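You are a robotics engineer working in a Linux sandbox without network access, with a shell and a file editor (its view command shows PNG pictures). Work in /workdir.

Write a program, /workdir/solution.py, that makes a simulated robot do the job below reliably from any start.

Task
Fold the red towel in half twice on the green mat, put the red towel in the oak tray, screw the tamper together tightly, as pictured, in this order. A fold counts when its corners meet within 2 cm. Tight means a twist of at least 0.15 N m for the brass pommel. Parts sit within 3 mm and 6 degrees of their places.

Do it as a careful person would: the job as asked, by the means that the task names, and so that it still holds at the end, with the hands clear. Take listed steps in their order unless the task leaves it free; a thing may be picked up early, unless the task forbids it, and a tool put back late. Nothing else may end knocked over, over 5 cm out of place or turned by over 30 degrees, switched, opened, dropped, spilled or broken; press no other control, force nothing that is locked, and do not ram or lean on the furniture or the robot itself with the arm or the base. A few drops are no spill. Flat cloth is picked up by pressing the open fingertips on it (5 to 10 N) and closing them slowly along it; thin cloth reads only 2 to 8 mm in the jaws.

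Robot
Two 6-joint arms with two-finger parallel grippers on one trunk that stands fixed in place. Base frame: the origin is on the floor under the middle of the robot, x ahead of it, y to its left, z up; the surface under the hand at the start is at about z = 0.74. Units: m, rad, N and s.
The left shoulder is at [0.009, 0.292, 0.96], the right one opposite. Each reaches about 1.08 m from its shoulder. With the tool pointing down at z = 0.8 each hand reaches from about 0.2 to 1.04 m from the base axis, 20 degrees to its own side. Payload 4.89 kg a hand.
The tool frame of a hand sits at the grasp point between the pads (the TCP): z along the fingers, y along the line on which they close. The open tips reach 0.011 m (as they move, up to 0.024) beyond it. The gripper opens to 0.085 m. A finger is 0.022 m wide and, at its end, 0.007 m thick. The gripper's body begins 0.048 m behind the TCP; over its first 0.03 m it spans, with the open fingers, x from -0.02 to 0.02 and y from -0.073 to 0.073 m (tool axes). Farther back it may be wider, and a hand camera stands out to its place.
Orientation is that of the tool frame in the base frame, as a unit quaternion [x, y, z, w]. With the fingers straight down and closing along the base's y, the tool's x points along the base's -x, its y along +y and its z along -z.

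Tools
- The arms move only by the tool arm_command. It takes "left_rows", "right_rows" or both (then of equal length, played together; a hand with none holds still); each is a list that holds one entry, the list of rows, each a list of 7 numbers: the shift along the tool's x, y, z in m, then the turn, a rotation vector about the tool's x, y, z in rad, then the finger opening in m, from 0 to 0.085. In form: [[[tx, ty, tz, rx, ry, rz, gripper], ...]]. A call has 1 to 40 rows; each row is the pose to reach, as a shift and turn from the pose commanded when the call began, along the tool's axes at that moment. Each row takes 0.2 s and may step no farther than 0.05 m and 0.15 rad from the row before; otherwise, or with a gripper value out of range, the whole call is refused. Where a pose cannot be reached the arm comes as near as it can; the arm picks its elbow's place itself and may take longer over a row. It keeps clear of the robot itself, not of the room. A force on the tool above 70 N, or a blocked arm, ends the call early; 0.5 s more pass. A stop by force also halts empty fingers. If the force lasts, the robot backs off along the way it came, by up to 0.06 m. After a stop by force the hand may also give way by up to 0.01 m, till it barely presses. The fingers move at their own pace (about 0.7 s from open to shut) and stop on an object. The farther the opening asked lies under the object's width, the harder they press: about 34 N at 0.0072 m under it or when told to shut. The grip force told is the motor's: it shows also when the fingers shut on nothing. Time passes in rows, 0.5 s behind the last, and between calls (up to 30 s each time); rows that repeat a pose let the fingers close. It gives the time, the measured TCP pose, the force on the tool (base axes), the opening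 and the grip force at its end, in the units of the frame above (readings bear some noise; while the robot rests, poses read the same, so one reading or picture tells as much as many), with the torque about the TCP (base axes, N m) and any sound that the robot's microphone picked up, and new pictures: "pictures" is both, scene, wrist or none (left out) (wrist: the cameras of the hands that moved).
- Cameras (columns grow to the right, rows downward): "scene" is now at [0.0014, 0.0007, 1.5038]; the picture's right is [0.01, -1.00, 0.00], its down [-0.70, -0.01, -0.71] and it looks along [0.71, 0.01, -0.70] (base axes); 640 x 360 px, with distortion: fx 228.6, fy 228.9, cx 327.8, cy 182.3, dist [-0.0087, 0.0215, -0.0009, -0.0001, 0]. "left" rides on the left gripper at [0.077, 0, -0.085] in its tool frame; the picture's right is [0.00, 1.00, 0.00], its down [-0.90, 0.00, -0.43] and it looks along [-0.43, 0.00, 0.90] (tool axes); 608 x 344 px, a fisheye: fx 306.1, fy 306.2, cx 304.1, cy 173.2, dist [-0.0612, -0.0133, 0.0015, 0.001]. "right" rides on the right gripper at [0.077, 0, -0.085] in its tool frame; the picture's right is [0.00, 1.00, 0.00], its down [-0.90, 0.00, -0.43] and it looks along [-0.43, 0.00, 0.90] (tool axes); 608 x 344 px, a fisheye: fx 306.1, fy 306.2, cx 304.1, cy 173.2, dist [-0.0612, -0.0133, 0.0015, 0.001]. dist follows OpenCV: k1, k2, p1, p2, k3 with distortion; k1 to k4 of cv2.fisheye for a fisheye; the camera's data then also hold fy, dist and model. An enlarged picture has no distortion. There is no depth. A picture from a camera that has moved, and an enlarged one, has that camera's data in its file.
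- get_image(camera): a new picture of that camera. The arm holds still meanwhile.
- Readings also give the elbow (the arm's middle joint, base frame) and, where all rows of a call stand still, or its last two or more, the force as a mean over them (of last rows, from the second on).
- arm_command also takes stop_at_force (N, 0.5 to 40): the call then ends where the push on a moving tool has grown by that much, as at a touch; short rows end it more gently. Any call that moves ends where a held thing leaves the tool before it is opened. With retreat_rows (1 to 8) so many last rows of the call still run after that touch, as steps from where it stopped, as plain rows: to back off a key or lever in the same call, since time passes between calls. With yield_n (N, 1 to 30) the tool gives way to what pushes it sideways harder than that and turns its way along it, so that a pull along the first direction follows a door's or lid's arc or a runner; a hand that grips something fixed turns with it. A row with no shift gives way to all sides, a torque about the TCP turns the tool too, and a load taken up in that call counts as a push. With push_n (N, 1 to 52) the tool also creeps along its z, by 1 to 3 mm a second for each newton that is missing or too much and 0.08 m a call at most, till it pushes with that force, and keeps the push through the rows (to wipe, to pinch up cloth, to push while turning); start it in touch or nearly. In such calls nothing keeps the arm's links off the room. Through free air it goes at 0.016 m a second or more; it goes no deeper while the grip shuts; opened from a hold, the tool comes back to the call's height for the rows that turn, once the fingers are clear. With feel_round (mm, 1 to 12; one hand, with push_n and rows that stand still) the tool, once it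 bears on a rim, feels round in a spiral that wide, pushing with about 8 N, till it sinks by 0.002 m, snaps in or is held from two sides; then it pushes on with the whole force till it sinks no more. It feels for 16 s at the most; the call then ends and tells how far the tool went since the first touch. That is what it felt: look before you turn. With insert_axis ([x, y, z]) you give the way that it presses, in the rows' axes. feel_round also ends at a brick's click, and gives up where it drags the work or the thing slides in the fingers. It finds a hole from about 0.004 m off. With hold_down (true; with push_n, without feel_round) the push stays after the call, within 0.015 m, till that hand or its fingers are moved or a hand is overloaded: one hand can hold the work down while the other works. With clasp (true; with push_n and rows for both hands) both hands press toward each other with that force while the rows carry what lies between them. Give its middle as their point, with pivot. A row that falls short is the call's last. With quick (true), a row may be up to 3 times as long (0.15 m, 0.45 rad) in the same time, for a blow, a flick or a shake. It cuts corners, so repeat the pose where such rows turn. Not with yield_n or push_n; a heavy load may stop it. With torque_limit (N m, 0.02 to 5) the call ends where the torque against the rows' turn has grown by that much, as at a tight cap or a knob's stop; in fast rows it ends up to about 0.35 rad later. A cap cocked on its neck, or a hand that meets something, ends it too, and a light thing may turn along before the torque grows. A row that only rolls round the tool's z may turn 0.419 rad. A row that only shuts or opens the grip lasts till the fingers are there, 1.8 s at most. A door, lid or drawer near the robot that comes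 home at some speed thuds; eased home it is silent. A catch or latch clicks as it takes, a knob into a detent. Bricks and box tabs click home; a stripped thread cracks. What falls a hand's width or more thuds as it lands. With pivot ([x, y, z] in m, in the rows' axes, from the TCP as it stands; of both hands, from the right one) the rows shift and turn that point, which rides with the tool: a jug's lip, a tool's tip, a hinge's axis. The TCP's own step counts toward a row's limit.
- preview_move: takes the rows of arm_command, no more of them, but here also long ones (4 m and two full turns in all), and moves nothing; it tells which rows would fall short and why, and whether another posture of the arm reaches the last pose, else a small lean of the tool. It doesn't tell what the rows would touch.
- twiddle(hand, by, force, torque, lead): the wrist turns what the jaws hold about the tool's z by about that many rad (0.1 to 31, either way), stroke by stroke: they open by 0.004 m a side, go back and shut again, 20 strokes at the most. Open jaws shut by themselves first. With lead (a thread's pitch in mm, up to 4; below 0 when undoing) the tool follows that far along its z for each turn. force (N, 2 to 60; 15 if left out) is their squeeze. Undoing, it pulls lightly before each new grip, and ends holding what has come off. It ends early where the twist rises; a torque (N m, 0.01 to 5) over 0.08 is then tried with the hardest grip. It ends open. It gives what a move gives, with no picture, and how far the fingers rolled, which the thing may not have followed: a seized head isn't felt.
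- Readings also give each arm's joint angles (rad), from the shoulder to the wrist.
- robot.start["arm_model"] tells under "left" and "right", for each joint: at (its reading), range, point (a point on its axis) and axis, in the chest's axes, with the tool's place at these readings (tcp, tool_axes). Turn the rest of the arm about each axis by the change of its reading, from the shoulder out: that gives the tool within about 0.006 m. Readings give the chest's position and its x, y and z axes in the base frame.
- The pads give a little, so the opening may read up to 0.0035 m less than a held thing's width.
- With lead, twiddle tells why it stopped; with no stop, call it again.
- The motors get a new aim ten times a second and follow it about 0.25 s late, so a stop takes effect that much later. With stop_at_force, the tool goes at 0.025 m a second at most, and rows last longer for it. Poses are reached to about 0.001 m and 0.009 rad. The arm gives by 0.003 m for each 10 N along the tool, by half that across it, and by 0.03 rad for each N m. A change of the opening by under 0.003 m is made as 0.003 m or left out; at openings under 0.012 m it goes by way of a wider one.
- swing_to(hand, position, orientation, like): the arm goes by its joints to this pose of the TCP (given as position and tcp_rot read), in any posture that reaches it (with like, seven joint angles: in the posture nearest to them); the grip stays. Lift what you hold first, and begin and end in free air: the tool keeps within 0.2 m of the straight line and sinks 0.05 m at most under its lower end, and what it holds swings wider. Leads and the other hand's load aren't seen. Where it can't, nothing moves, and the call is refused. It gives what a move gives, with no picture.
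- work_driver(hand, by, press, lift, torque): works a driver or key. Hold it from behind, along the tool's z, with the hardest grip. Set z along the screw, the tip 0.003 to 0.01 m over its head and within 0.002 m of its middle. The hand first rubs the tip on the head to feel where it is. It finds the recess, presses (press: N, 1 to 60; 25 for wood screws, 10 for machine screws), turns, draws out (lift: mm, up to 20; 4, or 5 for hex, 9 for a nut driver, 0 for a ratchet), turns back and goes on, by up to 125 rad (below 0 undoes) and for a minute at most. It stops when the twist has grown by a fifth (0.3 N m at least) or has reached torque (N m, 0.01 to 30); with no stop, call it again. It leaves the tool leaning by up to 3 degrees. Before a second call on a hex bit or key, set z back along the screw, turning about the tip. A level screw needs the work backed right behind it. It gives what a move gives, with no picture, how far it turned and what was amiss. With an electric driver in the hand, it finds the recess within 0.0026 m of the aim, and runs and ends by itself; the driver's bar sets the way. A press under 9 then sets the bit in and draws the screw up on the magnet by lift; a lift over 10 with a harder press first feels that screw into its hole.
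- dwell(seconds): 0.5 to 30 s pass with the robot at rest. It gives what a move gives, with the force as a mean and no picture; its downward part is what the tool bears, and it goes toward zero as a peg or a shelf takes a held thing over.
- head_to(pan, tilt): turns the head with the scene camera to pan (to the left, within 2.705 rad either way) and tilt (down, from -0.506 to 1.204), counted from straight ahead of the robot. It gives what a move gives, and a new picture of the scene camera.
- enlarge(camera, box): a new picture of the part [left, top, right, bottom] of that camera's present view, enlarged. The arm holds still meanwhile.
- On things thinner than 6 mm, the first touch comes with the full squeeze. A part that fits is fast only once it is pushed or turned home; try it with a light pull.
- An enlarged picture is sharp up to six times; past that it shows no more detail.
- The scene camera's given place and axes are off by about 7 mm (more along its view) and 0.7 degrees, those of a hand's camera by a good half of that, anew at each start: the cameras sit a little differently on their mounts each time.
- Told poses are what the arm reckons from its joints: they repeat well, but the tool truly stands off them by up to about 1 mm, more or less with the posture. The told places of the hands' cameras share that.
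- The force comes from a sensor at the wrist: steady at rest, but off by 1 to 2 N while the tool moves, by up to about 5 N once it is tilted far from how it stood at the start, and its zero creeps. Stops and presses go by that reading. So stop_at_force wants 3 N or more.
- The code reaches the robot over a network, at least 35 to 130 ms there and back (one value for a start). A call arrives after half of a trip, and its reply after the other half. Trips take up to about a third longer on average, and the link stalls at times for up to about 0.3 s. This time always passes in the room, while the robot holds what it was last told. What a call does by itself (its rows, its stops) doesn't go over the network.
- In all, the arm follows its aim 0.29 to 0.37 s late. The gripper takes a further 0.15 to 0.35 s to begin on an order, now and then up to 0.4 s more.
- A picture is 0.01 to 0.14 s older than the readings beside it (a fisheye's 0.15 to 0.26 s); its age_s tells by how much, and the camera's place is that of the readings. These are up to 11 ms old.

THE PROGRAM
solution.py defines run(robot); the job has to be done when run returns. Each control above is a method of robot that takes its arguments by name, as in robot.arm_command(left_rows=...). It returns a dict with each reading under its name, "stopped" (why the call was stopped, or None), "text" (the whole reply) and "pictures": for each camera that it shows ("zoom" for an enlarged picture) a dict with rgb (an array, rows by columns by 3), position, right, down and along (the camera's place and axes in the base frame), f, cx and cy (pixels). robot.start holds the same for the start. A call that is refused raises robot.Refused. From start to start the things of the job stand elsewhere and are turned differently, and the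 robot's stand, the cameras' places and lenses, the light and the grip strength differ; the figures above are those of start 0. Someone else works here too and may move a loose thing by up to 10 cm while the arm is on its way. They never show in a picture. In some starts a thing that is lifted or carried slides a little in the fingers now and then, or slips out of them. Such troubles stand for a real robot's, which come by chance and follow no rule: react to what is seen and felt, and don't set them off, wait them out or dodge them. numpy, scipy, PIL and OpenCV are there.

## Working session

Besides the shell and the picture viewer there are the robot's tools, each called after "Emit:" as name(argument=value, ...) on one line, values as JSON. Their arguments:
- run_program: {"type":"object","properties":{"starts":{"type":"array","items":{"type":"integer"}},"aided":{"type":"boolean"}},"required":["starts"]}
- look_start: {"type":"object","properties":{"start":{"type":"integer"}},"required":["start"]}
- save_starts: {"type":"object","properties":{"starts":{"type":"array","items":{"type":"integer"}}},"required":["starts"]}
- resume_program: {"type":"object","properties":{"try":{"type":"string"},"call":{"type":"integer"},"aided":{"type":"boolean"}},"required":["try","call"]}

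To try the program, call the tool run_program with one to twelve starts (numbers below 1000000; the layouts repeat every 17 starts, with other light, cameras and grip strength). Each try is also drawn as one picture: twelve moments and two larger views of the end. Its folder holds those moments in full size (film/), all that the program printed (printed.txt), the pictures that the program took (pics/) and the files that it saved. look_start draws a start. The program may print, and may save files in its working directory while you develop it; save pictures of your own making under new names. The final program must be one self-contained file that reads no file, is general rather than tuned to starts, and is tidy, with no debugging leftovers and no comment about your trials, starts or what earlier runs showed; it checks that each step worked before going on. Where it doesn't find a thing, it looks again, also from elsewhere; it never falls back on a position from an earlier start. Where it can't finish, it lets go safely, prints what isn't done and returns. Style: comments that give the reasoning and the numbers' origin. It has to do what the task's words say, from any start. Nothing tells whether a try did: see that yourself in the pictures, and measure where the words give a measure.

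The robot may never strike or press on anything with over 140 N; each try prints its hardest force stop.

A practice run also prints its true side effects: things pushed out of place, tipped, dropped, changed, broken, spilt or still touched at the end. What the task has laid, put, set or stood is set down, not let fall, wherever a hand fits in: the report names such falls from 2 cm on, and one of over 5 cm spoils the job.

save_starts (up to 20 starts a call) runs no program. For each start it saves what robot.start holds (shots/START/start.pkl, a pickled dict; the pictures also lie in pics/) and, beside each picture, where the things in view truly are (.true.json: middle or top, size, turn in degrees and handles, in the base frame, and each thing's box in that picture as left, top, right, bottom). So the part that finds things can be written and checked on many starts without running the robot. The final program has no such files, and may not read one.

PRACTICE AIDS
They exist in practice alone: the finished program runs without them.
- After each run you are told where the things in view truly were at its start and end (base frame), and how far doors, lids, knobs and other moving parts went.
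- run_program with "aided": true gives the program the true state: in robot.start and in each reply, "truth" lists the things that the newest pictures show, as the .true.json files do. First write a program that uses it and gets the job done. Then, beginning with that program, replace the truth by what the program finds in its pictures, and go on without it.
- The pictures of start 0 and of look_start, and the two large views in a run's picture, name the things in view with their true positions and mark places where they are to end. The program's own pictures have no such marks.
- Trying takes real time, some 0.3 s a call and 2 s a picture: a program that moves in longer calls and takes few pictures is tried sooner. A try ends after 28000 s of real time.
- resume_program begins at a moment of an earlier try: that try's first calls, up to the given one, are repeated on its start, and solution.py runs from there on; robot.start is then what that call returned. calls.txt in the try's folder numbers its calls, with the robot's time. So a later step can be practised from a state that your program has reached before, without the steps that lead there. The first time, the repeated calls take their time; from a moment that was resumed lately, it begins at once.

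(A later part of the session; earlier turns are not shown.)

View /workdir/m.png

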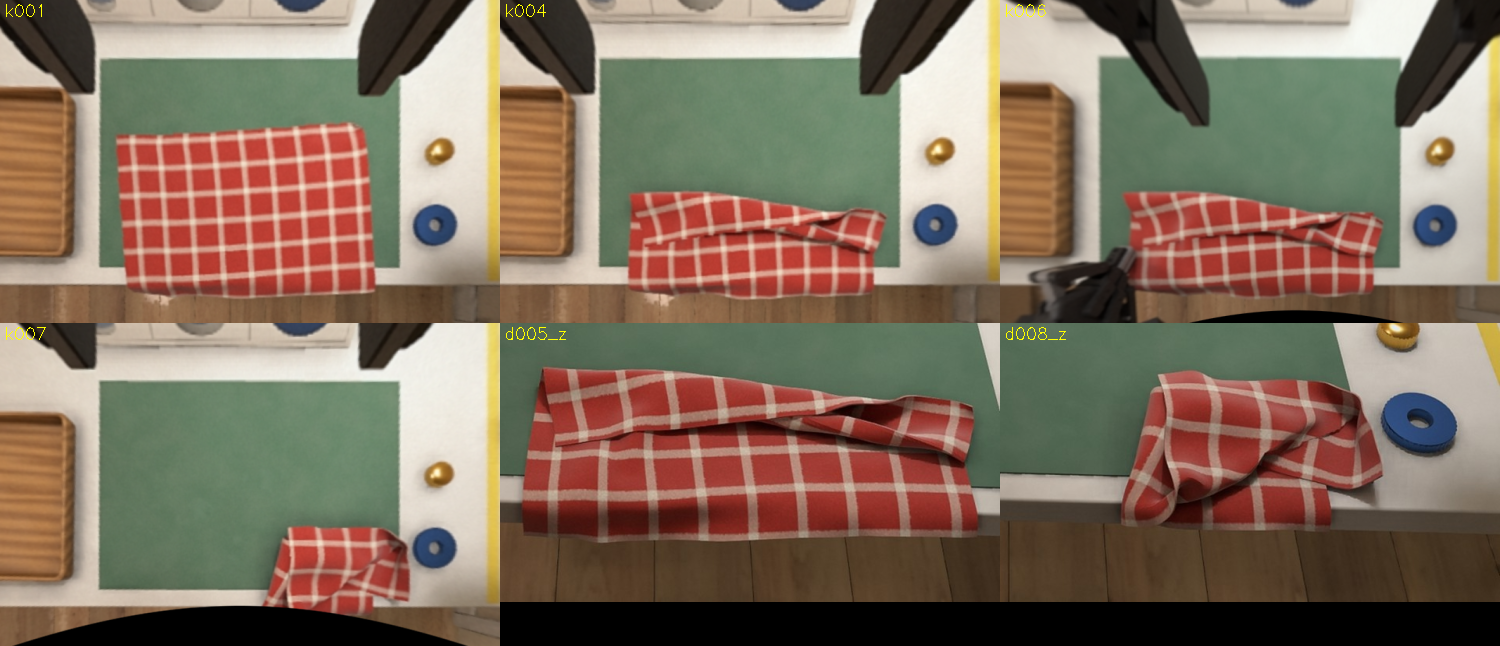

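```bash
cd /workdir; ls dev runs; cat build.sh; wc -l dev/*.py dev/*.txt; cat dev/a_head.py dev/dbg.py dev/b_motion.py
```

```text
dev:
a_head.py
b_motion.py
base0.py
c_cam.py
claims
d_cell.py
dbg.py
e_look.py
exp1.py
exp2.py
exp3.txt
exp4.txt
exp5.txt
exp6.txt
exputil.py
f_cloth.py
g_fold.py
kin.py
mont.py
old
pinches.py
short.py
tools.py
truth.py
vis0.py
x_common.txt
z_run.py
zz.txt

runs:
002_start0
003_start0
004_start11
004_start2
004_start4
004_start7
005_start0
005_start13
005_start16
005_start2
005_start4
005_start7
006_start7
007_start0
007_start1
007_start2
007_start3
007_start4
007_start5
007_start6
007_start7
008_start3
009_start3
010_start3
011_start3
012_start3
013_start3
014_start3
015_start3
016_start3
017_start3
018_start3
019_start3
020_start3
021_start3
022_start3
023_start3
024_start3
025_start3
026_start3
027_start3
028_start3
029_start3
030_start3
031_start3
032_start3
#!/bin/bash
cd /workdir/dev; cat a_head.py dbg.py [b-y]_*.py ${1:-z_run.py} > ../solution.py; python3 -m py_compile ../solution.py
   46 dev/a_head.py
  140 dev/b_motion.py
   48 dev/base0.py
   69 dev/c_cam.py
  151 dev/d_cell.py
   35 dev/dbg.py
   98 dev/e_look.py
   76 dev/exp1.py
   16 dev/exp2.py
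   44 dev/exputil.py
  220 dev/f_cloth.py
  127 dev/g_fold.py
   43 dev/kin.py
   17 dev/mont.py
   17 dev/pinches.py
   14 dev/short.py
   10 dev/tools.py
   16 dev/truth.py
   18 dev/vis0.py
   16 dev/z_run.py
   15 dev/exp3.txt
   16 dev/exp4.txt
   19 dev/exp5.txt
   14 dev/exp6.txt
   21 dev/x_common.txt
   37 dev/zz.txt
 1343 total
import copy
import itertools

import cv2
import numpy as np
from scipy import ndimage, optimize
from scipy.spatial.transform import Rotation as Rot

HANDS = ("left", "right")
SIDE = {"left": 1.0, "right": -1.0}          # sign of y on each hand's own side
OTHER = {"left": "right", "right": "left"}
UP = np.array([0.0, 0.0, 1.0])


class Trouble(Exception):
    """A step cannot be finished; the text says why."""


def unit(v):
    v = np.asarray(v, float)
    return v / (np.linalg.norm(v) + 1e-12)


def wrap(angle, period=2 * np.pi):
    return (angle + period / 2) % period - period / 2


def heading(v):
    return float(np.arctan2(v[1], v[0]))


def bearing(angle):
    return np.array([np.cos(angle), np.sin(angle)])


def at(xy, z):
    return np.array([xy[0], xy[1], z], float)


def down(yaw=0.0, nod=0.0):
    """Fingers down. At yaw 0 they close along the base's y and the camera is on the robot's
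    side. nod swings the fingers away from the camera about their closing line, so both
    fingertips stay equally high."""
    return Rot.from_rotvec([0, 0, yaw]) * Rot.from_quat([0, 1, 0, 0]) * Rot.from_rotvec([0, -nod, 0])


import time as _time, pickle as _pickle
_T0=_time.time()
def LOG(*a):
    with open('log.txt','a') as f:
        f.write(' '.join(str(np.round(x,3).tolist()) if isinstance(x,(np.ndarray,float,np.floating)) else str(x) for x in a)+'\n')
_N=[0]
def SAVE(name,im):
    _N[0]+=1
    cv2.imwrite(f'd{_N[0]:03d}_{name}.jpg',im[...,::-1] if im.ndim==3 else im,[cv2.IMWRITE_JPEG_QUALITY,90])
_TRUTH={}
def TRUE(reply,name):
    for t in reply.get('truth',[]): _TRUTH[t['name']]=t
    return _TRUTH.get(name)
def TW(a,tag):
    t=TRUE(a.reply,'red towel')
    LOG(f"[{a.reply['clock']:.0f}s/{_time.time()-_T0:.0f}]",tag,*( (t['own_corners'],t['lies_open']) if t else ()),'|',*[x for h in HANDS for x in (np.array(a.reply[h+'_position'])+a.measured(h)[1].apply([0,0,.024]),float(round(a.width(h)*1000,1)))], 'STOP '+str(a.reply['stopped'])[:160] if a.reply['stopped'] else '', 'SHORT' if 'out of reach' in a.reply['text'] or 'short' in a.reply['text'] else '')
    if 'short' in a.reply['text'] or 'out of reach' in a.reply['text']: LOG('    TEXT',[l[:200] for l in a.reply['text'].split('\n') if 'short' in l or 'reach' in l])
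    return t and np.array(t['own_corners'])
def KEEP(cell,top):
    C=TW(cell.arms,'look'); SAVE('top',top.rgb)
    cv2.imwrite(f'k{_N[0]:03d}.png',top.rgb[...,::-1])
    with open(f'k{_N[0]:03d}.txt','w') as f: f.write(repr(dict(C=None if C is None else C.tolist(),mat=[cell.mat.centre.tolist(),cell.mat.half.tolist(),float(cell.mat.yaw)])))
    top.n=_N[0]
def AID(cell,tips):
    C=np.array(_TRUTH['red towel']['own_corners'])
    for t in tips: t.corner=float(np.linalg.norm(C[:,:2]-t.xy,axis=1).min()<0.012)
def MARK(top,tips,pinches):
    im=top.rgb.copy(); P=lambda xy: tuple(int(round(v)) for v in top.plan.to_cell(xy))
    cv2.drawContours(im,cv2.findContours(top.mask.astype(np.uint8),0,1)[0],-1,(255,255,0),1)
    for t in tips: cv2.circle(im,P(t.xy),int(3+5*max(t.corner,0)),(0,255,255),1)
    for p in pinches:
        d=bearing(p.yaw+np.pi/2)*p.gap/2; cv2.line(im,P(p.xy-d),P(p.xy+d),(0,0,255),2)
    if 'red towel' in _TRUTH:
        for i,c in enumerate(_TRUTH['red towel']['own_corners']): cv2.putText(im,str(i),tuple(np.array(P(np.array(c)))+[-4,4]),0,0.45,(0,0,0),1)
    cv2.imwrite(f'd{top.n:03d}_top.jpg',im[...,::-1])
# ---------------------------------------------------------------------------- motion

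class ArmModel:
    """Kinematics from robot.start["arm_model"], to pick poses that the arm can reach."""

    def __init__(self, model, chest):
        self.used = [i for i, a in enumerate(model["axis"]) if np.linalg.norm(a) > 0.5]
        self.home = np.array(model["at"])[self.used]
        self.limits = np.array(model["range"])[self.used]
        self.points = np.array(model["point"])[self.used] + chest
        self.axes = np.array([unit(model["axis"][i]) for i in self.used])
        self.tcp = np.array(model["tcp"]) + chest
        self.tool = Rot.from_matrix(np.array(model["tool_axes"]).T).as_matrix()

    def forward(self, q):
        turn, shift, points, axes = np.eye(3), np.zeros(3), [], []
        for own, point, axis in zip(Rot.from_rotvec(self.axes * (q - self.home)[:, None]).as_matrix(),
                                    self.points, self.axes):
            points.append(turn @ point + shift)
            axes.append(turn @ axis)
            shift = shift + turn @ (point - own @ point)
            turn = turn @ own
        return turn @ self.tcp + shift, turn @ self.tool, np.array(points), np.array(axes)

    def reaches(self, position, rot, bend=0.3):
        """True if the pose is reached in the start's posture with the elbow bent by `bend`."""
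        q, goal = self.home.copy(), rot.as_matrix()
        for _ in range(30):
            tcp, tool, points, axes = self.forward(q)
            error = np.r_[position - tcp, 0.3 * Rot.from_matrix(goal @ tool.T).as_rotvec()]
            if np.linalg.norm(error) < 5e-4:
                return q[2] > bend and abs(q[4]) > 0.35 and abs(q[5]) < self.limits[5, 1] - 0.1
            jac = np.vstack([np.cross(axes, tcp - points).T, 0.3 * axes.T])
            step = np.linalg.solve(jac.T @ jac + 1e-4 * np.eye(6), jac.T @ error)
            q = np.clip(q + step * min(1.0, 0.5 / np.abs(step).max()), *self.limits.T)
        return False


class Arms:
    """Moves both hands to poses in the base frame and keeps track of what was commanded."""

    def __init__(self, robot):
        self.robot, self.reply = robot, robot.start
        chest = np.array(self.reply["chest position"])
        self.model = {h: ArmModel(self.reply["arm_model"][h], chest) for h in HANDS}
        self.pos = {h: self.measured(h)[0] for h in HANDS}
        self.rot = {h: self.measured(h)[1] for h in HANDS}
        self.gap = {h: min(0.085, self.width(h)) for h in HANDS}

    def measured(self, hand):
        return np.array(self.reply[hand + "_position"]), Rot.from_quat(self.reply[hand + "_tcp_rot"])

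    def width(self, hand):
        return self.reply[hand + "_width"]

    def force(self, hand):
        return np.array(self.reply.get(hand + "_mean force", self.reply[hand + "_wrist_force"]))

    def take_reply(self, reply):
        """After a stop or a press the commanded pose is no longer the last row: where the
        reading differs by more than the arm's accuracy (1 mm, 0.009 rad), go by the reading."""
        self.reply = reply
        for hand in HANDS:
            pos, rot = self.measured(hand)
            if np.linalg.norm(pos - self.pos[hand]) > 0.0015:
                self.pos[hand] = pos
            if (rot.inv() * self.rot[hand]).magnitude() > 0.012:
                self.rot[hand] = rot
        return reply

    def rows(self, paths):
        return {h + "_rows": [[np.r_[self.rot[h].inv().apply(p - self.pos[h]), (self.rot[h].inv() * r).as_rotvec(), g].tolist()
                               for p, r, g in path]] for h, path in paths.items()}

    def play(self, paths, **options):
        """paths: for each hand equally many (position, rotation, opening), one a row."""
        for first in range(0, len(next(iter(paths.values()))), 40):
            part = {h: path[first:first + 40] for h, path in paths.items()}
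            reply = self.robot.arm_command(**self.rows(part), **options)
            for hand, path in part.items():
                self.pos[hand], self.rot[hand], self.gap[hand] = path[-1]
            if self.take_reply(reply)["stopped"]:
                break
        return self.reply

    def paths(self, waypoints, step=0.045):
        """Straight lines through waypoints, each {hand: (position, rotation, opening)}; None
        keeps a value. The hands arrive together. Rows may step 0.05 m and 0.15 rad at most."""
        hands = {h for w in waypoints for h in w}
        now = {h: (self.pos[h], self.rot[h], self.gap[h]) for h in hands}
        paths = {h: [] for h in hands}
        for waypoint in waypoints:
            goal = {h: tuple(old if new is None else new for new, old in
                             zip(waypoint.get(h, (None,) * 3), now[h])) for h in hands}
            shift = {h: np.asarray(goal[h][0], float) - now[h][0] for h in hands}
            turn = {h: (now[h][1].inv() * goal[h][1]).as_rotvec() for h in hands}
            count = max(1, *(int(np.ceil(max(np.linalg.norm(shift[h]) / step, np.linalg.norm(turn[h]) / 0.145)))
                             for h in hands))
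            for h in hands:
                paths[h] += [(now[h][0] + shift[h] * k, now[h][1] * Rot.from_rotvec(turn[h] * k), goal[h][2])
                             for k in np.arange(1, count + 1) / count]
                now[h] = paths[h][-1]
        return paths

    def follow(self, *waypoints, step=0.045, settle=0, **options):
        return self.play({h: p + p[-1:] * settle for h, p in self.paths(waypoints, step).items()}, **options)

    def free(self, *waypoints):
        """Asks the robot whether it can go this way without meeting itself or falling short."""
        paths = {h: p[::-1][::1 + len(p) // 41][::-1] for h, p in self.paths(waypoints).items()}
        text = self.robot.preview_move(**self.rows(paths))["text"]
        if "fall short" in text: LOG('   preview:', text[:150])
        return "fall short" not in text

    def arrive(self, goal, **options):
        """Takes the hands to their poses together, or one after the other if they would meet."""
        singly = [{h: pose} for h, pose in goal.items()]
        for way in ([goal], singly, singly[::-1]):
            if self.free(*way):
                return self.follow(*way, **options)
        return None

    def go(self, hand, position=None, rot=None, gap=None, **options):
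        return self.follow({hand: (position, rot, gap)}, **options)

    def leaning(self, hand, position, yaw=0.0, least=0.0):
        """The most upright rotation that reaches there: leaning the fingers away from the
        shoulder brings the wrist nearer to it."""
        away = unit(np.asarray(position)[:2] - self.model[hand].points[0][:2])
        for lean in np.arange(least, 1.5, 0.08):
            rot = Rot.from_rotvec(lean * np.array([away[1], -away[0], 0])) * down(yaw)
            if self.model[hand].reaches(position, rot, 0.4):
                break
        return rot

    def pose(self, hand, position, yaw=0.0, gap=None):
        position = np.asarray(position, float)
        return position, self.leaning(hand, position, yaw), gap
```

```bash
cd /workdir; cat dev/c_cam.py dev/d_cell.py dev/e_look.py
```

```text
# ---------------------------------------------------------------------------- cameras

class View:
    """A picture with its camera: maps between base-frame points and pixels."""

    def __init__(self, picture):
        self.rgb = picture["rgb"]
        self.origin = np.array(picture["position"], float)
        self.axes = np.array([picture["right"], picture["down"], picture["along"]], float)
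        self.focal = np.array([picture["f"], picture.get("fy", picture["f"])])
        self.centre = np.array([picture["cx"], picture["cy"]])
        self.dist = np.array(picture.get("dist", np.zeros(5)), float)
        self.fisheye = picture.get("model") == "fisheye"

    def remounted(self, tool, error):
        """The same picture from a camera shifted and turned by `error`, given in the tool's axes."""
        view = copy.copy(self)
        view.origin = self.origin + tool.apply(error[:3])
        view.axes = Rot.from_rotvec(tool.apply(error[3:])).apply(self.axes)
        return view

    def pixels(self, points):
        x, y, z = np.moveaxis((np.asarray(points, float) - self.origin) @ self.axes.T, -1, 0)
        k = self.dist
        if self.fisheye:
            r = np.hypot(x, y) + 1e-12
            t = np.arctan2(r, z)
            s = t * (1 + k[0] * t ** 2 + k[1] * t ** 4 + k[2] * t ** 6 + k[3] * t ** 8) / r
            u, v = x * s, y * s
        else:
            x, y = x / np.maximum(z, 1e-3), y / np.maximum(z, 1e-3)
            r2 = x * x + y * y
            s = 1 + k[0] * r2 + k[1] * r2 ** 2 + k[4] * r2 ** 3
            u = x * s + 2 * k[2] * x * y + k[3] * (r2 + 2 * x * x)
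            v = y * s + k[2] * (r2 + 2 * y * y) + 2 * k[3] * x * y
        return np.stack([u, v], -1) * self.focal + self.centre

    def rays(self, pixels):
        flat = ((np.asarray(pixels, float).reshape(-1, 1, 2) - self.centre) / self.focal)
        undo = cv2.fisheye.undistortPoints if self.fisheye else cv2.undistortPoints
        flat = undo(flat, np.eye(3), self.dist).reshape(-1, 2)
        rays = np.c_[flat, np.ones(len(flat))] @ self.axes
        return (rays / np.linalg.norm(rays, axis=1)[:, None]).reshape(np.shape(pixels)[:-1] + (3,))

    def on_level(self, pixels, z):
        rays = self.rays(pixels)
        return self.origin + rays * ((z - self.origin[2]) / rays[..., 2:])

    def sample(self, points, image=None):
        uv = self.pixels(points).astype(np.float32)
        return cv2.remap(self.rgb if image is None else image, uv[..., 0], uv[..., 1], cv2.INTER_LINEAR)


class Plan:
    """A grid on a level plane, as seen from above: rows run toward the robot, columns to its right."""

    def __init__(self, centre, half, z, res=0.001):
        self.corner, self.res, self.z = np.asarray(centre[:2]) + half, res, z
        rows, cols = np.meshgrid(*(np.arange(int(2 * h / res) + 1) for h in half), indexing="ij")
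        self.xy = self.corner - np.stack([rows, cols], -1) * res
        self.points = np.concatenate([self.xy, np.full(rows.shape + (1,), z)], -1)

    def to_xy(self, col_row):
        return self.corner - np.asarray(col_row, float)[..., ::-1] * self.res

    def to_cell(self, xy):
        return ((self.corner - np.asarray(xy)[..., :2]) / self.res)[..., ::-1]




# ---------------------------------------------------------------------------- the work place

TABLE = 0.74            # height of the table, from the task
MAT = TABLE + 0.002     # the mat is a thin sheet on it


def chroma(rgb, blur=0.7):
    """ln(R/G) and ln(B/G): they depend little on shade, and a colour cast only shifts them."""
    logs = np.log(cv2.GaussianBlur(rgb.astype(np.float32), (0, 0), blur) + 3)
    return logs[..., 0] - logs[..., 1], logs[..., 2] - logs[..., 1]


def is_green(rgb):
    """The mat's green exceeds its red and blue by 14 % or more; white things stay under 5 %."""
    return np.maximum(*chroma(rgb, 1.0)) < -0.07


def disk(radius):
    return cv2.getStructuringElement(cv2.MORPH_ELLIPSE, (2 * radius + 1,) * 2)


def morph(mask, operation, radius):
    return cv2.morphologyEx(mask.astype(np.uint8), operation, disk(radius)) > 0


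def largest(mask):
    labels, count = ndimage.label(mask)
    return labels == 1 + np.bincount(labels.ravel())[1:].argmax() if count else mask


class Rectangle:
    """A level rectangle; `half` holds its half sides along `yaw` (within 45 degrees of x) and across."""

    def __init__(self, centre, half, yaw):
        self.centre, self.half, self.yaw = np.array(centre, float), np.array(half, float), yaw
        self.axes = np.array([bearing(yaw), bearing(yaw + np.pi / 2)])

    @classmethod
    def around(cls, points):
        centre, size, degrees = cv2.minAreaRect(np.asarray(points, np.float32) * 1000)
        yaw = wrap(np.radians(degrees), np.pi / 2)
        swapped = round((np.radians(degrees) - yaw) / (np.pi / 2)) % 2
        return cls(np.array(centre) / 1000, np.array(size[::-1] if swapped else size) / 2000, yaw)

    def point(self, along, across):
        return self.centre + np.stack(np.broadcast_arrays(along, across), -1) @ self.axes

    def local(self, xy):
        return (np.asarray(xy)[..., :2] - self.centre) @ self.axes.T

    def depth(self, xy):
        """How far inside the rim these points are."""
        return (self.half - np.abs(self.local(xy))).min(-1)


class Cell:
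    """The robot at its table: knows the mat, and where the hand cameras truly sit."""

    def __init__(self, robot):
        self.robot, self.arms = robot, Arms(robot)
        self.mount = {h: np.zeros(6) for h in HANDS}
        self.mat = self.front = None

    def view(self, hand, picture=None):
        picture = picture or self.robot.get_image(camera=hand)["pictures"][hand]
        return View(picture).remounted(self.arms.measured(hand)[1], self.mount[hand])

    def spot_mat(self):
        """Roughly, with the head; if need be with the hands drawn aside and the head turned."""
        plan = Plan([0.8, 0.0], np.array([0.5, 0.8]), MAT, 0.004)
        picture = self.robot.start["pictures"]["scene"]
        for pan in (0.0, 0.4, -0.4, None):
            green = largest(morph(is_green(View(picture).sample(plan.points)), cv2.MORPH_OPEN, 2))
            if green.sum() * plan.res ** 2 > 0.04:      # at least half a towel's area
                return Rectangle.around(plan.xy[green])
            if pan is None:
                raise Trouble("the green mat is not to be seen")
            self.arms.follow({h: self.arms.pose(h, [0.5, SIDE[h] * 0.45, TABLE + 0.3]) for h in HANDS})
            picture = self.robot.head_to(pan=pan, tilt=0.78)["pictures"]["scene"]

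    def survey(self):
        """The hand cameras are some 4 mm and 0.4 degrees off their told mounts. The mat's rim
        must come out the same from every pose, which gives both the mounts and the mat."""
        arms, mat, shots = self.arms, self.spot_mat(), []
        for along, across, height, yaw in ((0.03, 0.17, 0.25, 3.0), (-0.04, 0.15, 0.22, 1.5), (-0.05, 0.17, 0.30, 0)):
            reply = arms.follow({h: arms.pose(h, at(mat.point(along, SIDE[h] * across), MAT + height),
                                              -SIDE[h] * yaw, 0.085) for h in HANDS}, settle=2, pictures="wrist")
            shots += [(h, View(reply["pictures"][h]), arms.measured(h)[1]) for h in HANDS]
        self.mat, self.mount = fit_mat_and_mounts(mat, shots)
        self.front = table_front(self.mat, [view.remounted(tool, self.mount[h]) for h, view, tool in shots[-2:]])
        LOG('mat', self.mat.centre, self.mat.half * 2, self.mat.yaw, 'front', self.front, 'true', TRUE(self.robot.start, 'green mat'))
        LOG('mount', *[self.mount[h] * 1000 for h in HANDS])


def rim_pixels(view, mat, reach):
    """Pixels on the mat's rim, sought within `reach` of where `mat` has it, with the rim's side."""
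    steps, found = np.arange(-reach, reach, 0.0005), []
    for axis in (0, 1):
        for sign in (-1, 1):
            normal = sign * mat.axes[axis]
            starts = mat.centre + normal * mat.half[axis] + np.outer(
                np.linspace(-0.93, 0.93, 40) * mat.half[1 - axis], mat.axes[1 - axis])
            points = np.concatenate([starts[:, None] + steps[:, None] * normal,
                                     np.full((40, len(steps), 1), MAT)], -1)
            for line, rgb in zip(points, view.sample(points)):
                green = is_green(rgb[None])[0]
                rise = ndimage.gaussian_filter1d(rgb[:, 0].astype(float), 2, order=1)
                k = 12 + rise[12:-12].argmax()
                # Green inside and a far brighter, neutral table outside: not the towel or a finger.
                if green[k - 12:k - 8].all() and rgb[k + 10].min() > 1.25 * rgb[k - 10].max():
                    weight = np.maximum(rise[k - 6:k + 7] - 0.3 * rise[k], 0) + 1e-9
                    found.append(np.r_[view.pixels(np.average(line[k - 6:k + 7], 0, weight)), axis, sign])
    return np.array(found).reshape(-1, 4)


def fit_mat_and_mounts(mat, shots):
    spread = np.tile([0.004] * 3 + [0.007] * 3, 2)
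    x = np.r_[np.zeros(12), mat.centre, mat.half, mat.yaw]

    def unpack(x):
        return Rectangle(x[12:14], x[14:16], x[16]), dict(zip(HANDS, x[:12].reshape(2, 6)))

    def misfit(x, rims):
        mat, mount = unpack(x)
        errors = [x[:12] / spread]
        for (hand, view, tool), rim in zip(shots, rims):
            if len(rim):
                local = mat.local(view.remounted(tool, mount[hand]).on_level(rim[:, :2], MAT))
                axis = rim[:, 2].astype(int)
                errors.append((local[np.arange(len(rim)), axis] * rim[:, 3] - mat.half[axis]) / 0.001)
        return np.concatenate(errors)

    for reach in (0.05, 0.012):
        mat, mount = unpack(x)
        rims = [rim_pixels(view.remounted(tool, mount[hand]), mat, reach) for hand, view, tool in shots]
        if sum(map(len, rims)) < 100:
            raise Trouble("the hand cameras do not show the mat's rim")
        x = optimize.least_squares(misfit, x, args=(rims,), loss="soft_l1", x_scale=0.001).x
    LOG('rim', [len(r) for r in rims], np.percentile(np.abs(misfit(x, rims)[12:]), [50, 90, 99]))
    return unpack(x)


def table_front(mat, views):
    """The table's front edge, in the mat's `along`: where the white before the mat ends."""
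    along = -mat.half[0] - np.arange(0.008, 0.15, 0.001)
    xy = mat.point(along[:, None], np.linspace(-1.2, 1.2, 25) * mat.half[1])
    points = np.concatenate([xy, np.full(xy.shape[:2] + (1,), TABLE)], -1)
    white = np.max([view.sample(points).min(-1) for view in views], 0)
    return along[np.percentile(np.argmax(white < 0.6 * np.median(white[0]), 0), 75).astype(int)]


# ---------------------------------------------------------------------------- seeing the towel

LONG, SHORT = 0.344, 0.244      # the towel's sides, measured on the mat


def red_cloth(rgb, mat_tint, blur=0.7):
    """Against the mat's colour the towel's red adds about 1.0 to ln(R/G) and its cream stripes 0.3.
    Oak, brass and the floor are reddish too, but far poorer in blue."""
    red, blue = np.array(chroma(rgb, blur)) - np.reshape(mat_tint, (2, 1, 1))
    return (red > 0.7) & (blue > -0.15), red > 0.2


def mat_tint(rgb):
    green = is_green(rgb)
    return [np.median(c[green]) for c in chroma(rgb)]


class Top:
    """The towel as one picture shows it, redrawn from straight above at 1 mm a cell."""

    def __init__(self, view, mat, z=MAT + 0.002):
        self.plan = plan = Plan(mat.centre, mat.half + [0.08, 0.14], z)
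        self.rgb = view.sample(plan.points)
        inside = mat.depth(plan.xy) > 0.003
        self.red, other = red_cloth(self.rgb, mat_tint(self.rgb))
        self.red = morph(self.red, cv2.MORPH_OPEN, 1)
        body = largest(morph(self.red, cv2.MORPH_CLOSE, 9))         # bridges the 8 mm stripes
        hems = other & inside & morph(body, cv2.MORPH_DILATE, 12)   # stripes along the outline
        self.mask = ndimage.binary_fill_holes(largest(morph(hems | (body & (self.red | other | ~inside)), cv2.MORPH_OPEN, 2)))
        self.area = self.mask.sum() * plan.res ** 2
        self.cream = np.clip(1 - (chroma(self.rgb)[0] - mat_tint(self.rgb)[0] - 0.3) / 0.7, 0, 1)

    def cells(self, image, xy):
        col_row = self.plan.to_cell(xy)
        return ndimage.map_coordinates(image.astype(np.float32), [col_row[..., 1], col_row[..., 0]], order=1)

    def outline(self):
        """Points 1 mm apart, counterclockwise."""
        contours = cv2.findContours(self.mask.astype(np.uint8), cv2.RETR_EXTERNAL, cv2.CHAIN_APPROX_NONE)[0]
        xy = ndimage.gaussian_filter1d(self.plan.to_xy(contours[0][:, 0]), 1.5, axis=0, mode="wrap")
        arc = np.r_[0, np.cumsum(np.linalg.norm(np.diff(xy, axis=0), axis=1))]
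        return np.stack([np.interp(np.arange(0, arc[-1], 0.001), arc, c) for c in xy.T], -1)

    def tips(self):
        """Where the outline turns outward by 40 degrees or more within 15 mm either way."""
        xy = self.outline()
        ahead, behind = np.roll(xy, -15, 0) - xy, np.roll(xy, 15, 0) - xy
        turn = wrap(np.arctan2(*ahead.T[::-1]) - np.arctan2(*-behind.T[::-1]))
        peaks = np.flatnonzero((turn == ndimage.maximum_filter1d(turn, 31, mode="wrap")) & (turn > 0.7))
        return [squared(Tip(xy[k], unit(unit(ahead[k]) + unit(behind[k])), np.pi - turn[k]), np.roll(xy, -k, 0))
                for k in peaks]

    def weave(self):
        """The stripes' direction at each cell as exp(4i * angle), times their contrast."""
        smooth = cv2.GaussianBlur(self.cream, (0, 0), 1.5)
        slope = -cv2.Sobel(smooth, cv2.CV_32F, 0, 1) - 1j * cv2.Sobel(smooth, cv2.CV_32F, 1, 0)
        return slope ** 4 / (np.abs(slope) ** 2 + 1e-9) * morph(self.mask, cv2.MORPH_ERODE, 4)

    def runs_along(self, weave, p, q):
        """1 if a band of cloth beside the line pq has its stripes along and across that line."""
        along = unit(q - p)
        line = p + np.arange(0, np.linalg.norm(q - p), 0.002)[:, None, None] * along
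        scores = []
        for side in (-1, 1):
            band = line + side * np.arange(0.006, 0.045, 0.002)[:, None] * [-along[1], along[0]]
            fit = (weave * np.exp(-4j * heading(along))).real
            scores.append(self.cells(fit, band).sum() / (self.cells(np.abs(weave), band).sum() + 1e-6)
                          * self.cells(self.mask, band).mean())
        return max(scores)


class Tip:
    def __init__(self, xy, inward, angle=np.pi / 2):
        self.xy, self.inward, self.angle, self.corner = xy, inward, angle, 0.0


def squared(tip, outline):
    """A corner that curls up looks blunt. If the outline runs off it in two straight hems at about
    a right angle, the corner belongs where they meet."""
    hems = [outline[15:50], outline[-15:-50:-1]]
    ways = [unit(hem[-12:].mean(0) - hem[:12].mean(0)) for hem in hems]
    if abs(ways[0] @ ways[1]) < 0.5:
        meet = hems[0].mean(0) + ways[0] * np.linalg.solve(np.c_[ways[0], -ways[1]], hems[1].mean(0) - hems[0].mean(0))[0]
        if np.linalg.norm(meet - tip.xy) < 0.015:
            return Tip(meet, unit(ways[0] + ways[1]), np.arccos(ways[0] @ ways[1]))
    return tip


def look_down(cell, along=-0.045, hand="left"):
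    """From 0.33 m the camera sees the whole mat short of the fingertips; the other hand stands aside."""
    arms, mat, other = cell.arms, cell.mat, OTHER[hand]
    arms.arrive({hand: arms.pose(hand, at(mat.point(along, SIDE[hand] * 0.02), MAT + 0.33), 0, 0.085),
                 other: arms.pose(other, at(mat.point(-0.06, SIDE[other] * 0.29), MAT + 0.22), 0, 0.04)}, settle=1)
    top = Top(cell.view(hand), mat)
    KEEP(cell, top)
    return top
```

```bash
cd /workdir; cat dev/f_cloth.py
```

```text
# ---------------------------------------------------------------------------- handling cloth

TIP = 0.024     # the shut fingertips lie this far beyond the TCP


def fingertips(arms, hand):
    return arms.pos[hand] + arms.rot[hand].apply([0, 0, TIP])


def tip_pose(arms, hand, point, yaw, gap=None, lean=0.0):
    """The pose that puts the fingertips at this point."""
    rot = arms.leaning(hand, np.asarray(point) + TIP * UP, yaw, lean)
    return point - rot.apply([0, 0, TIP]), rot, gap


def finger_reach(gap):
    """How far the tips lie beyond the TCP: 0.011 m open, 0.024 m shut, on an arc in between."""
    return TIP - 0.013 * (gap / 0.085) ** 2.3


class Pinch:
    """How a hand takes an edge of cloth: one finger `depth` inside it and one just beyond it,
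    closing along `inward`, with the camera turned toward `away` as far as that allows."""

    def __init__(self, arms, hand, tip, away, depth):
        self.hand, self.edge, self.depth, self.cost = hand, tip.xy, depth, np.inf
        choices = []
        for skew, flip, nod in itertools.product(np.arange(-1.2, 1.21, 0.2), (0, np.pi), np.arange(0, 0.7, 0.07)):
            yaw = -SIDE[hand] * 0.8 + wrap(heading(tip.inward) + np.pi / 2 + skew + flip + SIDE[hand] * 0.8)
            if abs(yaw + SIDE[hand] * 0.8) < 2.2:
                choices.append((2 * abs(skew) + 2 * nod + 0.3 * (1 + bearing(yaw) @ away) ** 2, yaw, nod, skew))
        for cost, self.yaw, self.nod, skew in sorted(choices):
            self.inward = bearing(heading(tip.inward) + skew)
            if all(arms.model[hand].reaches(*self.pose(lift)[:2], bend) for lift, bend in ((0, 0.3), (0.09, 0.15))):
                self.cost = cost
                break

    def pose(self, lift=0.0):
        """A nodding finger, 0.022 m wide, touches with one edge; that edge goes to the spot."""
        rot, gap = down(self.yaw, self.nod), self.depth + 0.008
        spot = at(self.edge + self.inward * (self.depth - gap / 2), MAT + 0.002 + lift)
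        return spot - rot.apply([min(0.009, 0.05 * self.nod), 0, finger_reach(gap)]), rot, gap


def holds(arms, hand):
    """One layer reads 1.5 mm in the jaws, empty jaws under 0.4 mm."""
    return arms.width(hand) > 0.0008


def gather(arms, pinches):
    """Presses the open tips on with 7 N and shuts them slowly. The hand moves along as they shut, so
    that the inner finger pins the cloth and the outer one gathers the edge against it."""
    arms.follow({p.hand: p.pose(0.002) for p in pinches}, settle=1)
    TW(arms, 'down')
    paths = {}
    for p in pinches:
        gap = arms.gap[p.hand]
        steps = np.linspace(gap, 0.014, 5)[1:]
        asked = np.r_[[gap] * 4, steps, 0, 0, 0]
        reached = np.r_[[gap] * 5, steps, 0.007, 0.003]     # the fingers lag by a row
        paths[p.hand] = [(arms.pos[p.hand] + at(p.inward * (gap - r) / 2, 0), arms.rot[p.hand], g)
                         for g, r in zip(asked, reached)]
    arms.play(paths, push_n=7)
    TW(arms, 'shut')
    arms.follow({p.hand: (arms.pos[p.hand] + 0.015 * UP, None, 0) for p in pinches}, settle=1)
    TW(arms, 'up')


def pinch(cell, pinches, deeper=0.004, tries=4):
    """Looks again from above each spot, since the towel may have been moved. The camera stands beside
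    the closing line, so a raised edge gives no parallax along it. A miss is tried again deeper."""
    arms = cell.arms
    reply = arms.arrive({p.hand: p.pose(0.09) for p in pinches}, settle=2, pictures="wrist")
    if not reply:
        return False
    for p in pinches:
        top = Top(cell.view(p.hand, reply["pictures"][p.hand]), cell.mat)
        seen = min((tip.xy for tip in top.tips()), key=lambda xy: np.linalg.norm(xy - p.edge), default=np.zeros(2))
        LOG('  refine', p.hand, p.edge, seen, 'yaw', p.yaw, 'nod', p.nod); SAVE('hover', top.rgb)
        if np.linalg.norm(seen - p.edge) > 0.025:
            return False
        p.edge = seen
    empty = list(pinches)
    for _ in range(tries):
        gather(arms, empty)
        empty = [p for p in empty if not holds(arms, p.hand)]
        if not empty:
            return True
        for p in empty:
            p.depth += deeper
        arms.follow({p.hand: p.pose(0.025) for p in empty}, settle=2)
    let_go(arms, [p.hand for p in pinches])
    return False


def let_go(arms, hands):
    arms.follow({h: (None, None, 0.025) for h in hands}, settle=1)
    arms.follow({h: (arms.pos[h] + 0.07 * UP, None, None) for h in hands})


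def abreast(cell, along, half, height, across=0.012):
    """Both hands side by side over the mat, jaws in the plane of the cloth, cameras outward."""
    return {h: tip_pose(cell.arms, h, at(cell.mat.point(along, across + SIDE[h] * half), MAT + height),
                        cell.mat.yaw - SIDE[h] * np.pi / 2) for h in HANDS}


def hanging_length(cell, picture):
    """How far the towel hangs below the fingertips, by the head's picture."""
    arms = cell.arms
    left, right = (fingertips(arms, h) for h in HANDS)
    drop = np.arange(0, 0.45, 0.003)
    points = (left + right) / 2 + np.arange(-0.25, 0.25, 0.003)[:, None] * unit(right - left) - drop[:, None, None] * UP
    view = View(picture)
    sheet = view.sample(points)
    red = red_cloth(sheet, mat_tint(View(cell.robot.start["pictures"]["scene"]).rgb))[0]
    red = largest(morph(red, cv2.MORPH_CLOSE, 4))
    SAVE('sheet', np.hstack([sheet, sheet * red[..., None]]))
    return drop[red.any(1)].max() if red.any() else 0.0


def spread_between(cell, pinches):
    """Lifts the towel by two points, draws it taut, and drags it over the table's front edge
    onto the mat: whatever hangs is pulled out straight and lands with its corners trailing."""
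    arms, mat = cell.arms, cell.mat
    ends = {p.hand: p for p in pinches}
    middle, line = (ends["left"].xy + ends["right"].xy) / 2, ends["left"].xy - ends["right"].xy
    half, angle, goal = np.linalg.norm(line) / 2 - 0.003, wrap(heading(line) - mat.yaw - np.pi / 2), mat.point(-0.06, 0.012)
    path = []
    for k, height in ((0.1, 0.12), (0.4, 0.24), (0.7, 0.32), (1.0, 0.36)):
        way = bearing(mat.yaw + np.pi / 2 + (1 - k) * angle)
        path.append({h: tip_pose(arms, h, at(middle + k * (goal - middle) + SIDE[h] * half * way, MAT + height),
                                 p.yaw + k * (mat.yaw - SIDE[h] * np.pi / 2 - p.yaw)) for h, p in ends.items()})
    arms.follow(*path, settle=1)
    TW(arms, 'lifted')
    reply = arms.follow({h: (arms.pos[h] + at(SIDE[h] * (0.225 - half) * mat.axes[1], 0), None, None) for h in HANDS},
                        step=0.005, stop_at_force=3, pictures="scene")
    TW(arms, 'taut')
    span = np.linalg.norm(fingertips(arms, "left") - fingertips(arms, "right"))
    if not reply["stopped"]:
        lay_from_one(cell, max(HANDS, key=arms.width))
        return None
    length = hanging_length(cell, reply["pictures"]["scene"])
    LOG('span', span, 'length', length)
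    SAVE('hang', cell.robot.enlarge(camera='scene', box=[240, 40, 420, 220])['pictures']['zoom']['rgb'])
    half = min(span / 2 - 0.002, mat.half[1] - 0.022)
    end = min(-mat.half[0] + 0.025 + length, mat.half[0] - 0.025)
    extra = max(length - 0.26, 0)
    path = [abreast(cell, cell.front - 0.04, half, min(length + 0.05, 0.36)), abreast(cell, cell.front - 0.04, half, 0.14),
            abreast(cell, cell.front + 0.05, half, 0.05)]
    if extra:
        path += [abreast(cell, end, half, 0.05 + 1.5 * extra), abreast(cell, end - 0.04, half, 0.03)]
    else:
        path += [abreast(cell, end - 0.06, half, 0.02)]
    arms.follow(*path, abreast(cell, end, half, 0.01), step=0.04)
    TW(arms, 'laid')
    let_go(arms, HANDS)
    return span


def lay_from_one(cell, hand):
    """Drags the towel across the mat from one hand, so that its lowest corner trails."""
    arms, mat, side, other = cell.arms, cell.mat, SIDE[hand], OTHER[hand]
    LOG('one hand', hand)
    arms.follow({hand: tip_pose(arms, hand, at(mat.point(-0.03, -side * 0.12), MAT + 0.44), 0),
                 other: arms.pose(other, at(mat.point(-0.06, -side * 0.42), MAT + 0.3), 0)}, settle=3)
    arms.follow(*[{hand: tip_pose(arms, hand, at(mat.point(-0.03, side * across), MAT + height), 0)}
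                  for across, height in ((-0.06, 0.36), (0.15, 0.12), (0.13, 0.04), (0.15, 0.015))], step=0.035)
    let_go(arms, [hand])


def flat_corners(top):
    """The towel's rectangle if it lies open and smooth, else None."""
    box = Rectangle.around(top.outline())
    LOG('box', box.half * 2, box.yaw, 'area', top.area / (LONG * SHORT), 'fill', top.area / (4 * box.half.prod()))
    return box if top.area > 0.93 * LONG * SHORT and top.area > 0.92 * 4 * box.half.prod() else None


def choose_pair(cell, top, random):
    tips, weave, ranked = top.tips(), top.weave(), []
    AID(cell, tips)
    for a, b in itertools.combinations(tips, 2):
        apart = np.linalg.norm(a.xy - b.xy)
        if apart > 0.15:
            hem = top.runs_along(weave, a.xy, b.xy)
            score = a.corner + b.corner + 2 * min(apart, LONG) / LONG + 2 * np.clip(hem / 0.5, 0, 1) ** 2 * np.clip((apart - 0.25) / 0.06, 0, 1)
            ranked.append((score + random.uniform(0, 0.2), a, b, hem))
    for score, a, b, hem in sorted(ranked, key=lambda r: -r[0]):
        choices = []
        for left, right in ((a, b), (b, a)):
            way = unit(left.xy - right.xy)
            if way[1] > -0.3:
                pinches = [Pinch(cell.arms, h, tip, SIDE[h] * way, *((0.008, 0.035) if tip.corner > 0.5 else (0.016, 0.05)))
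                           for h, tip in zip(HANDS, (left, right))]
                choices.append((sum(p.cost for p in pinches) - way[1], pinches))
        cost, pinches = min(choices, key=lambda c: c[0])
        if np.isfinite(cost):
            LOG('pair', a.xy, b.xy, a.corner, b.corner, 'hem', hem, 'score', score, 'cost', cost, [round(p.yaw, 2) for p in pinches])
            MARK(top, tips, pinches)
            return pinches
    return None


def spread(cell, random):
    for _ in range(5):
        top = look_down(cell)
        box = flat_corners(top)
        if box:
            return top, box
        pinches = choose_pair(cell, top, random)
        if pinches:
            pinch(cell, pinches)
            spread_between(cell, pinches)
        else:
            tip = max(top.tips(), key=lambda t: t.corner - t.angle)
            hand = "left" if tip.xy[1] > 0 else "right"
            pinch(cell, [Pinch(cell.arms, hand, tip, np.array([-1, 0]), 0.016, 0.05)])
            lay_from_one(cell, hand)
    raise Trouble("the towel does not lie open")
```

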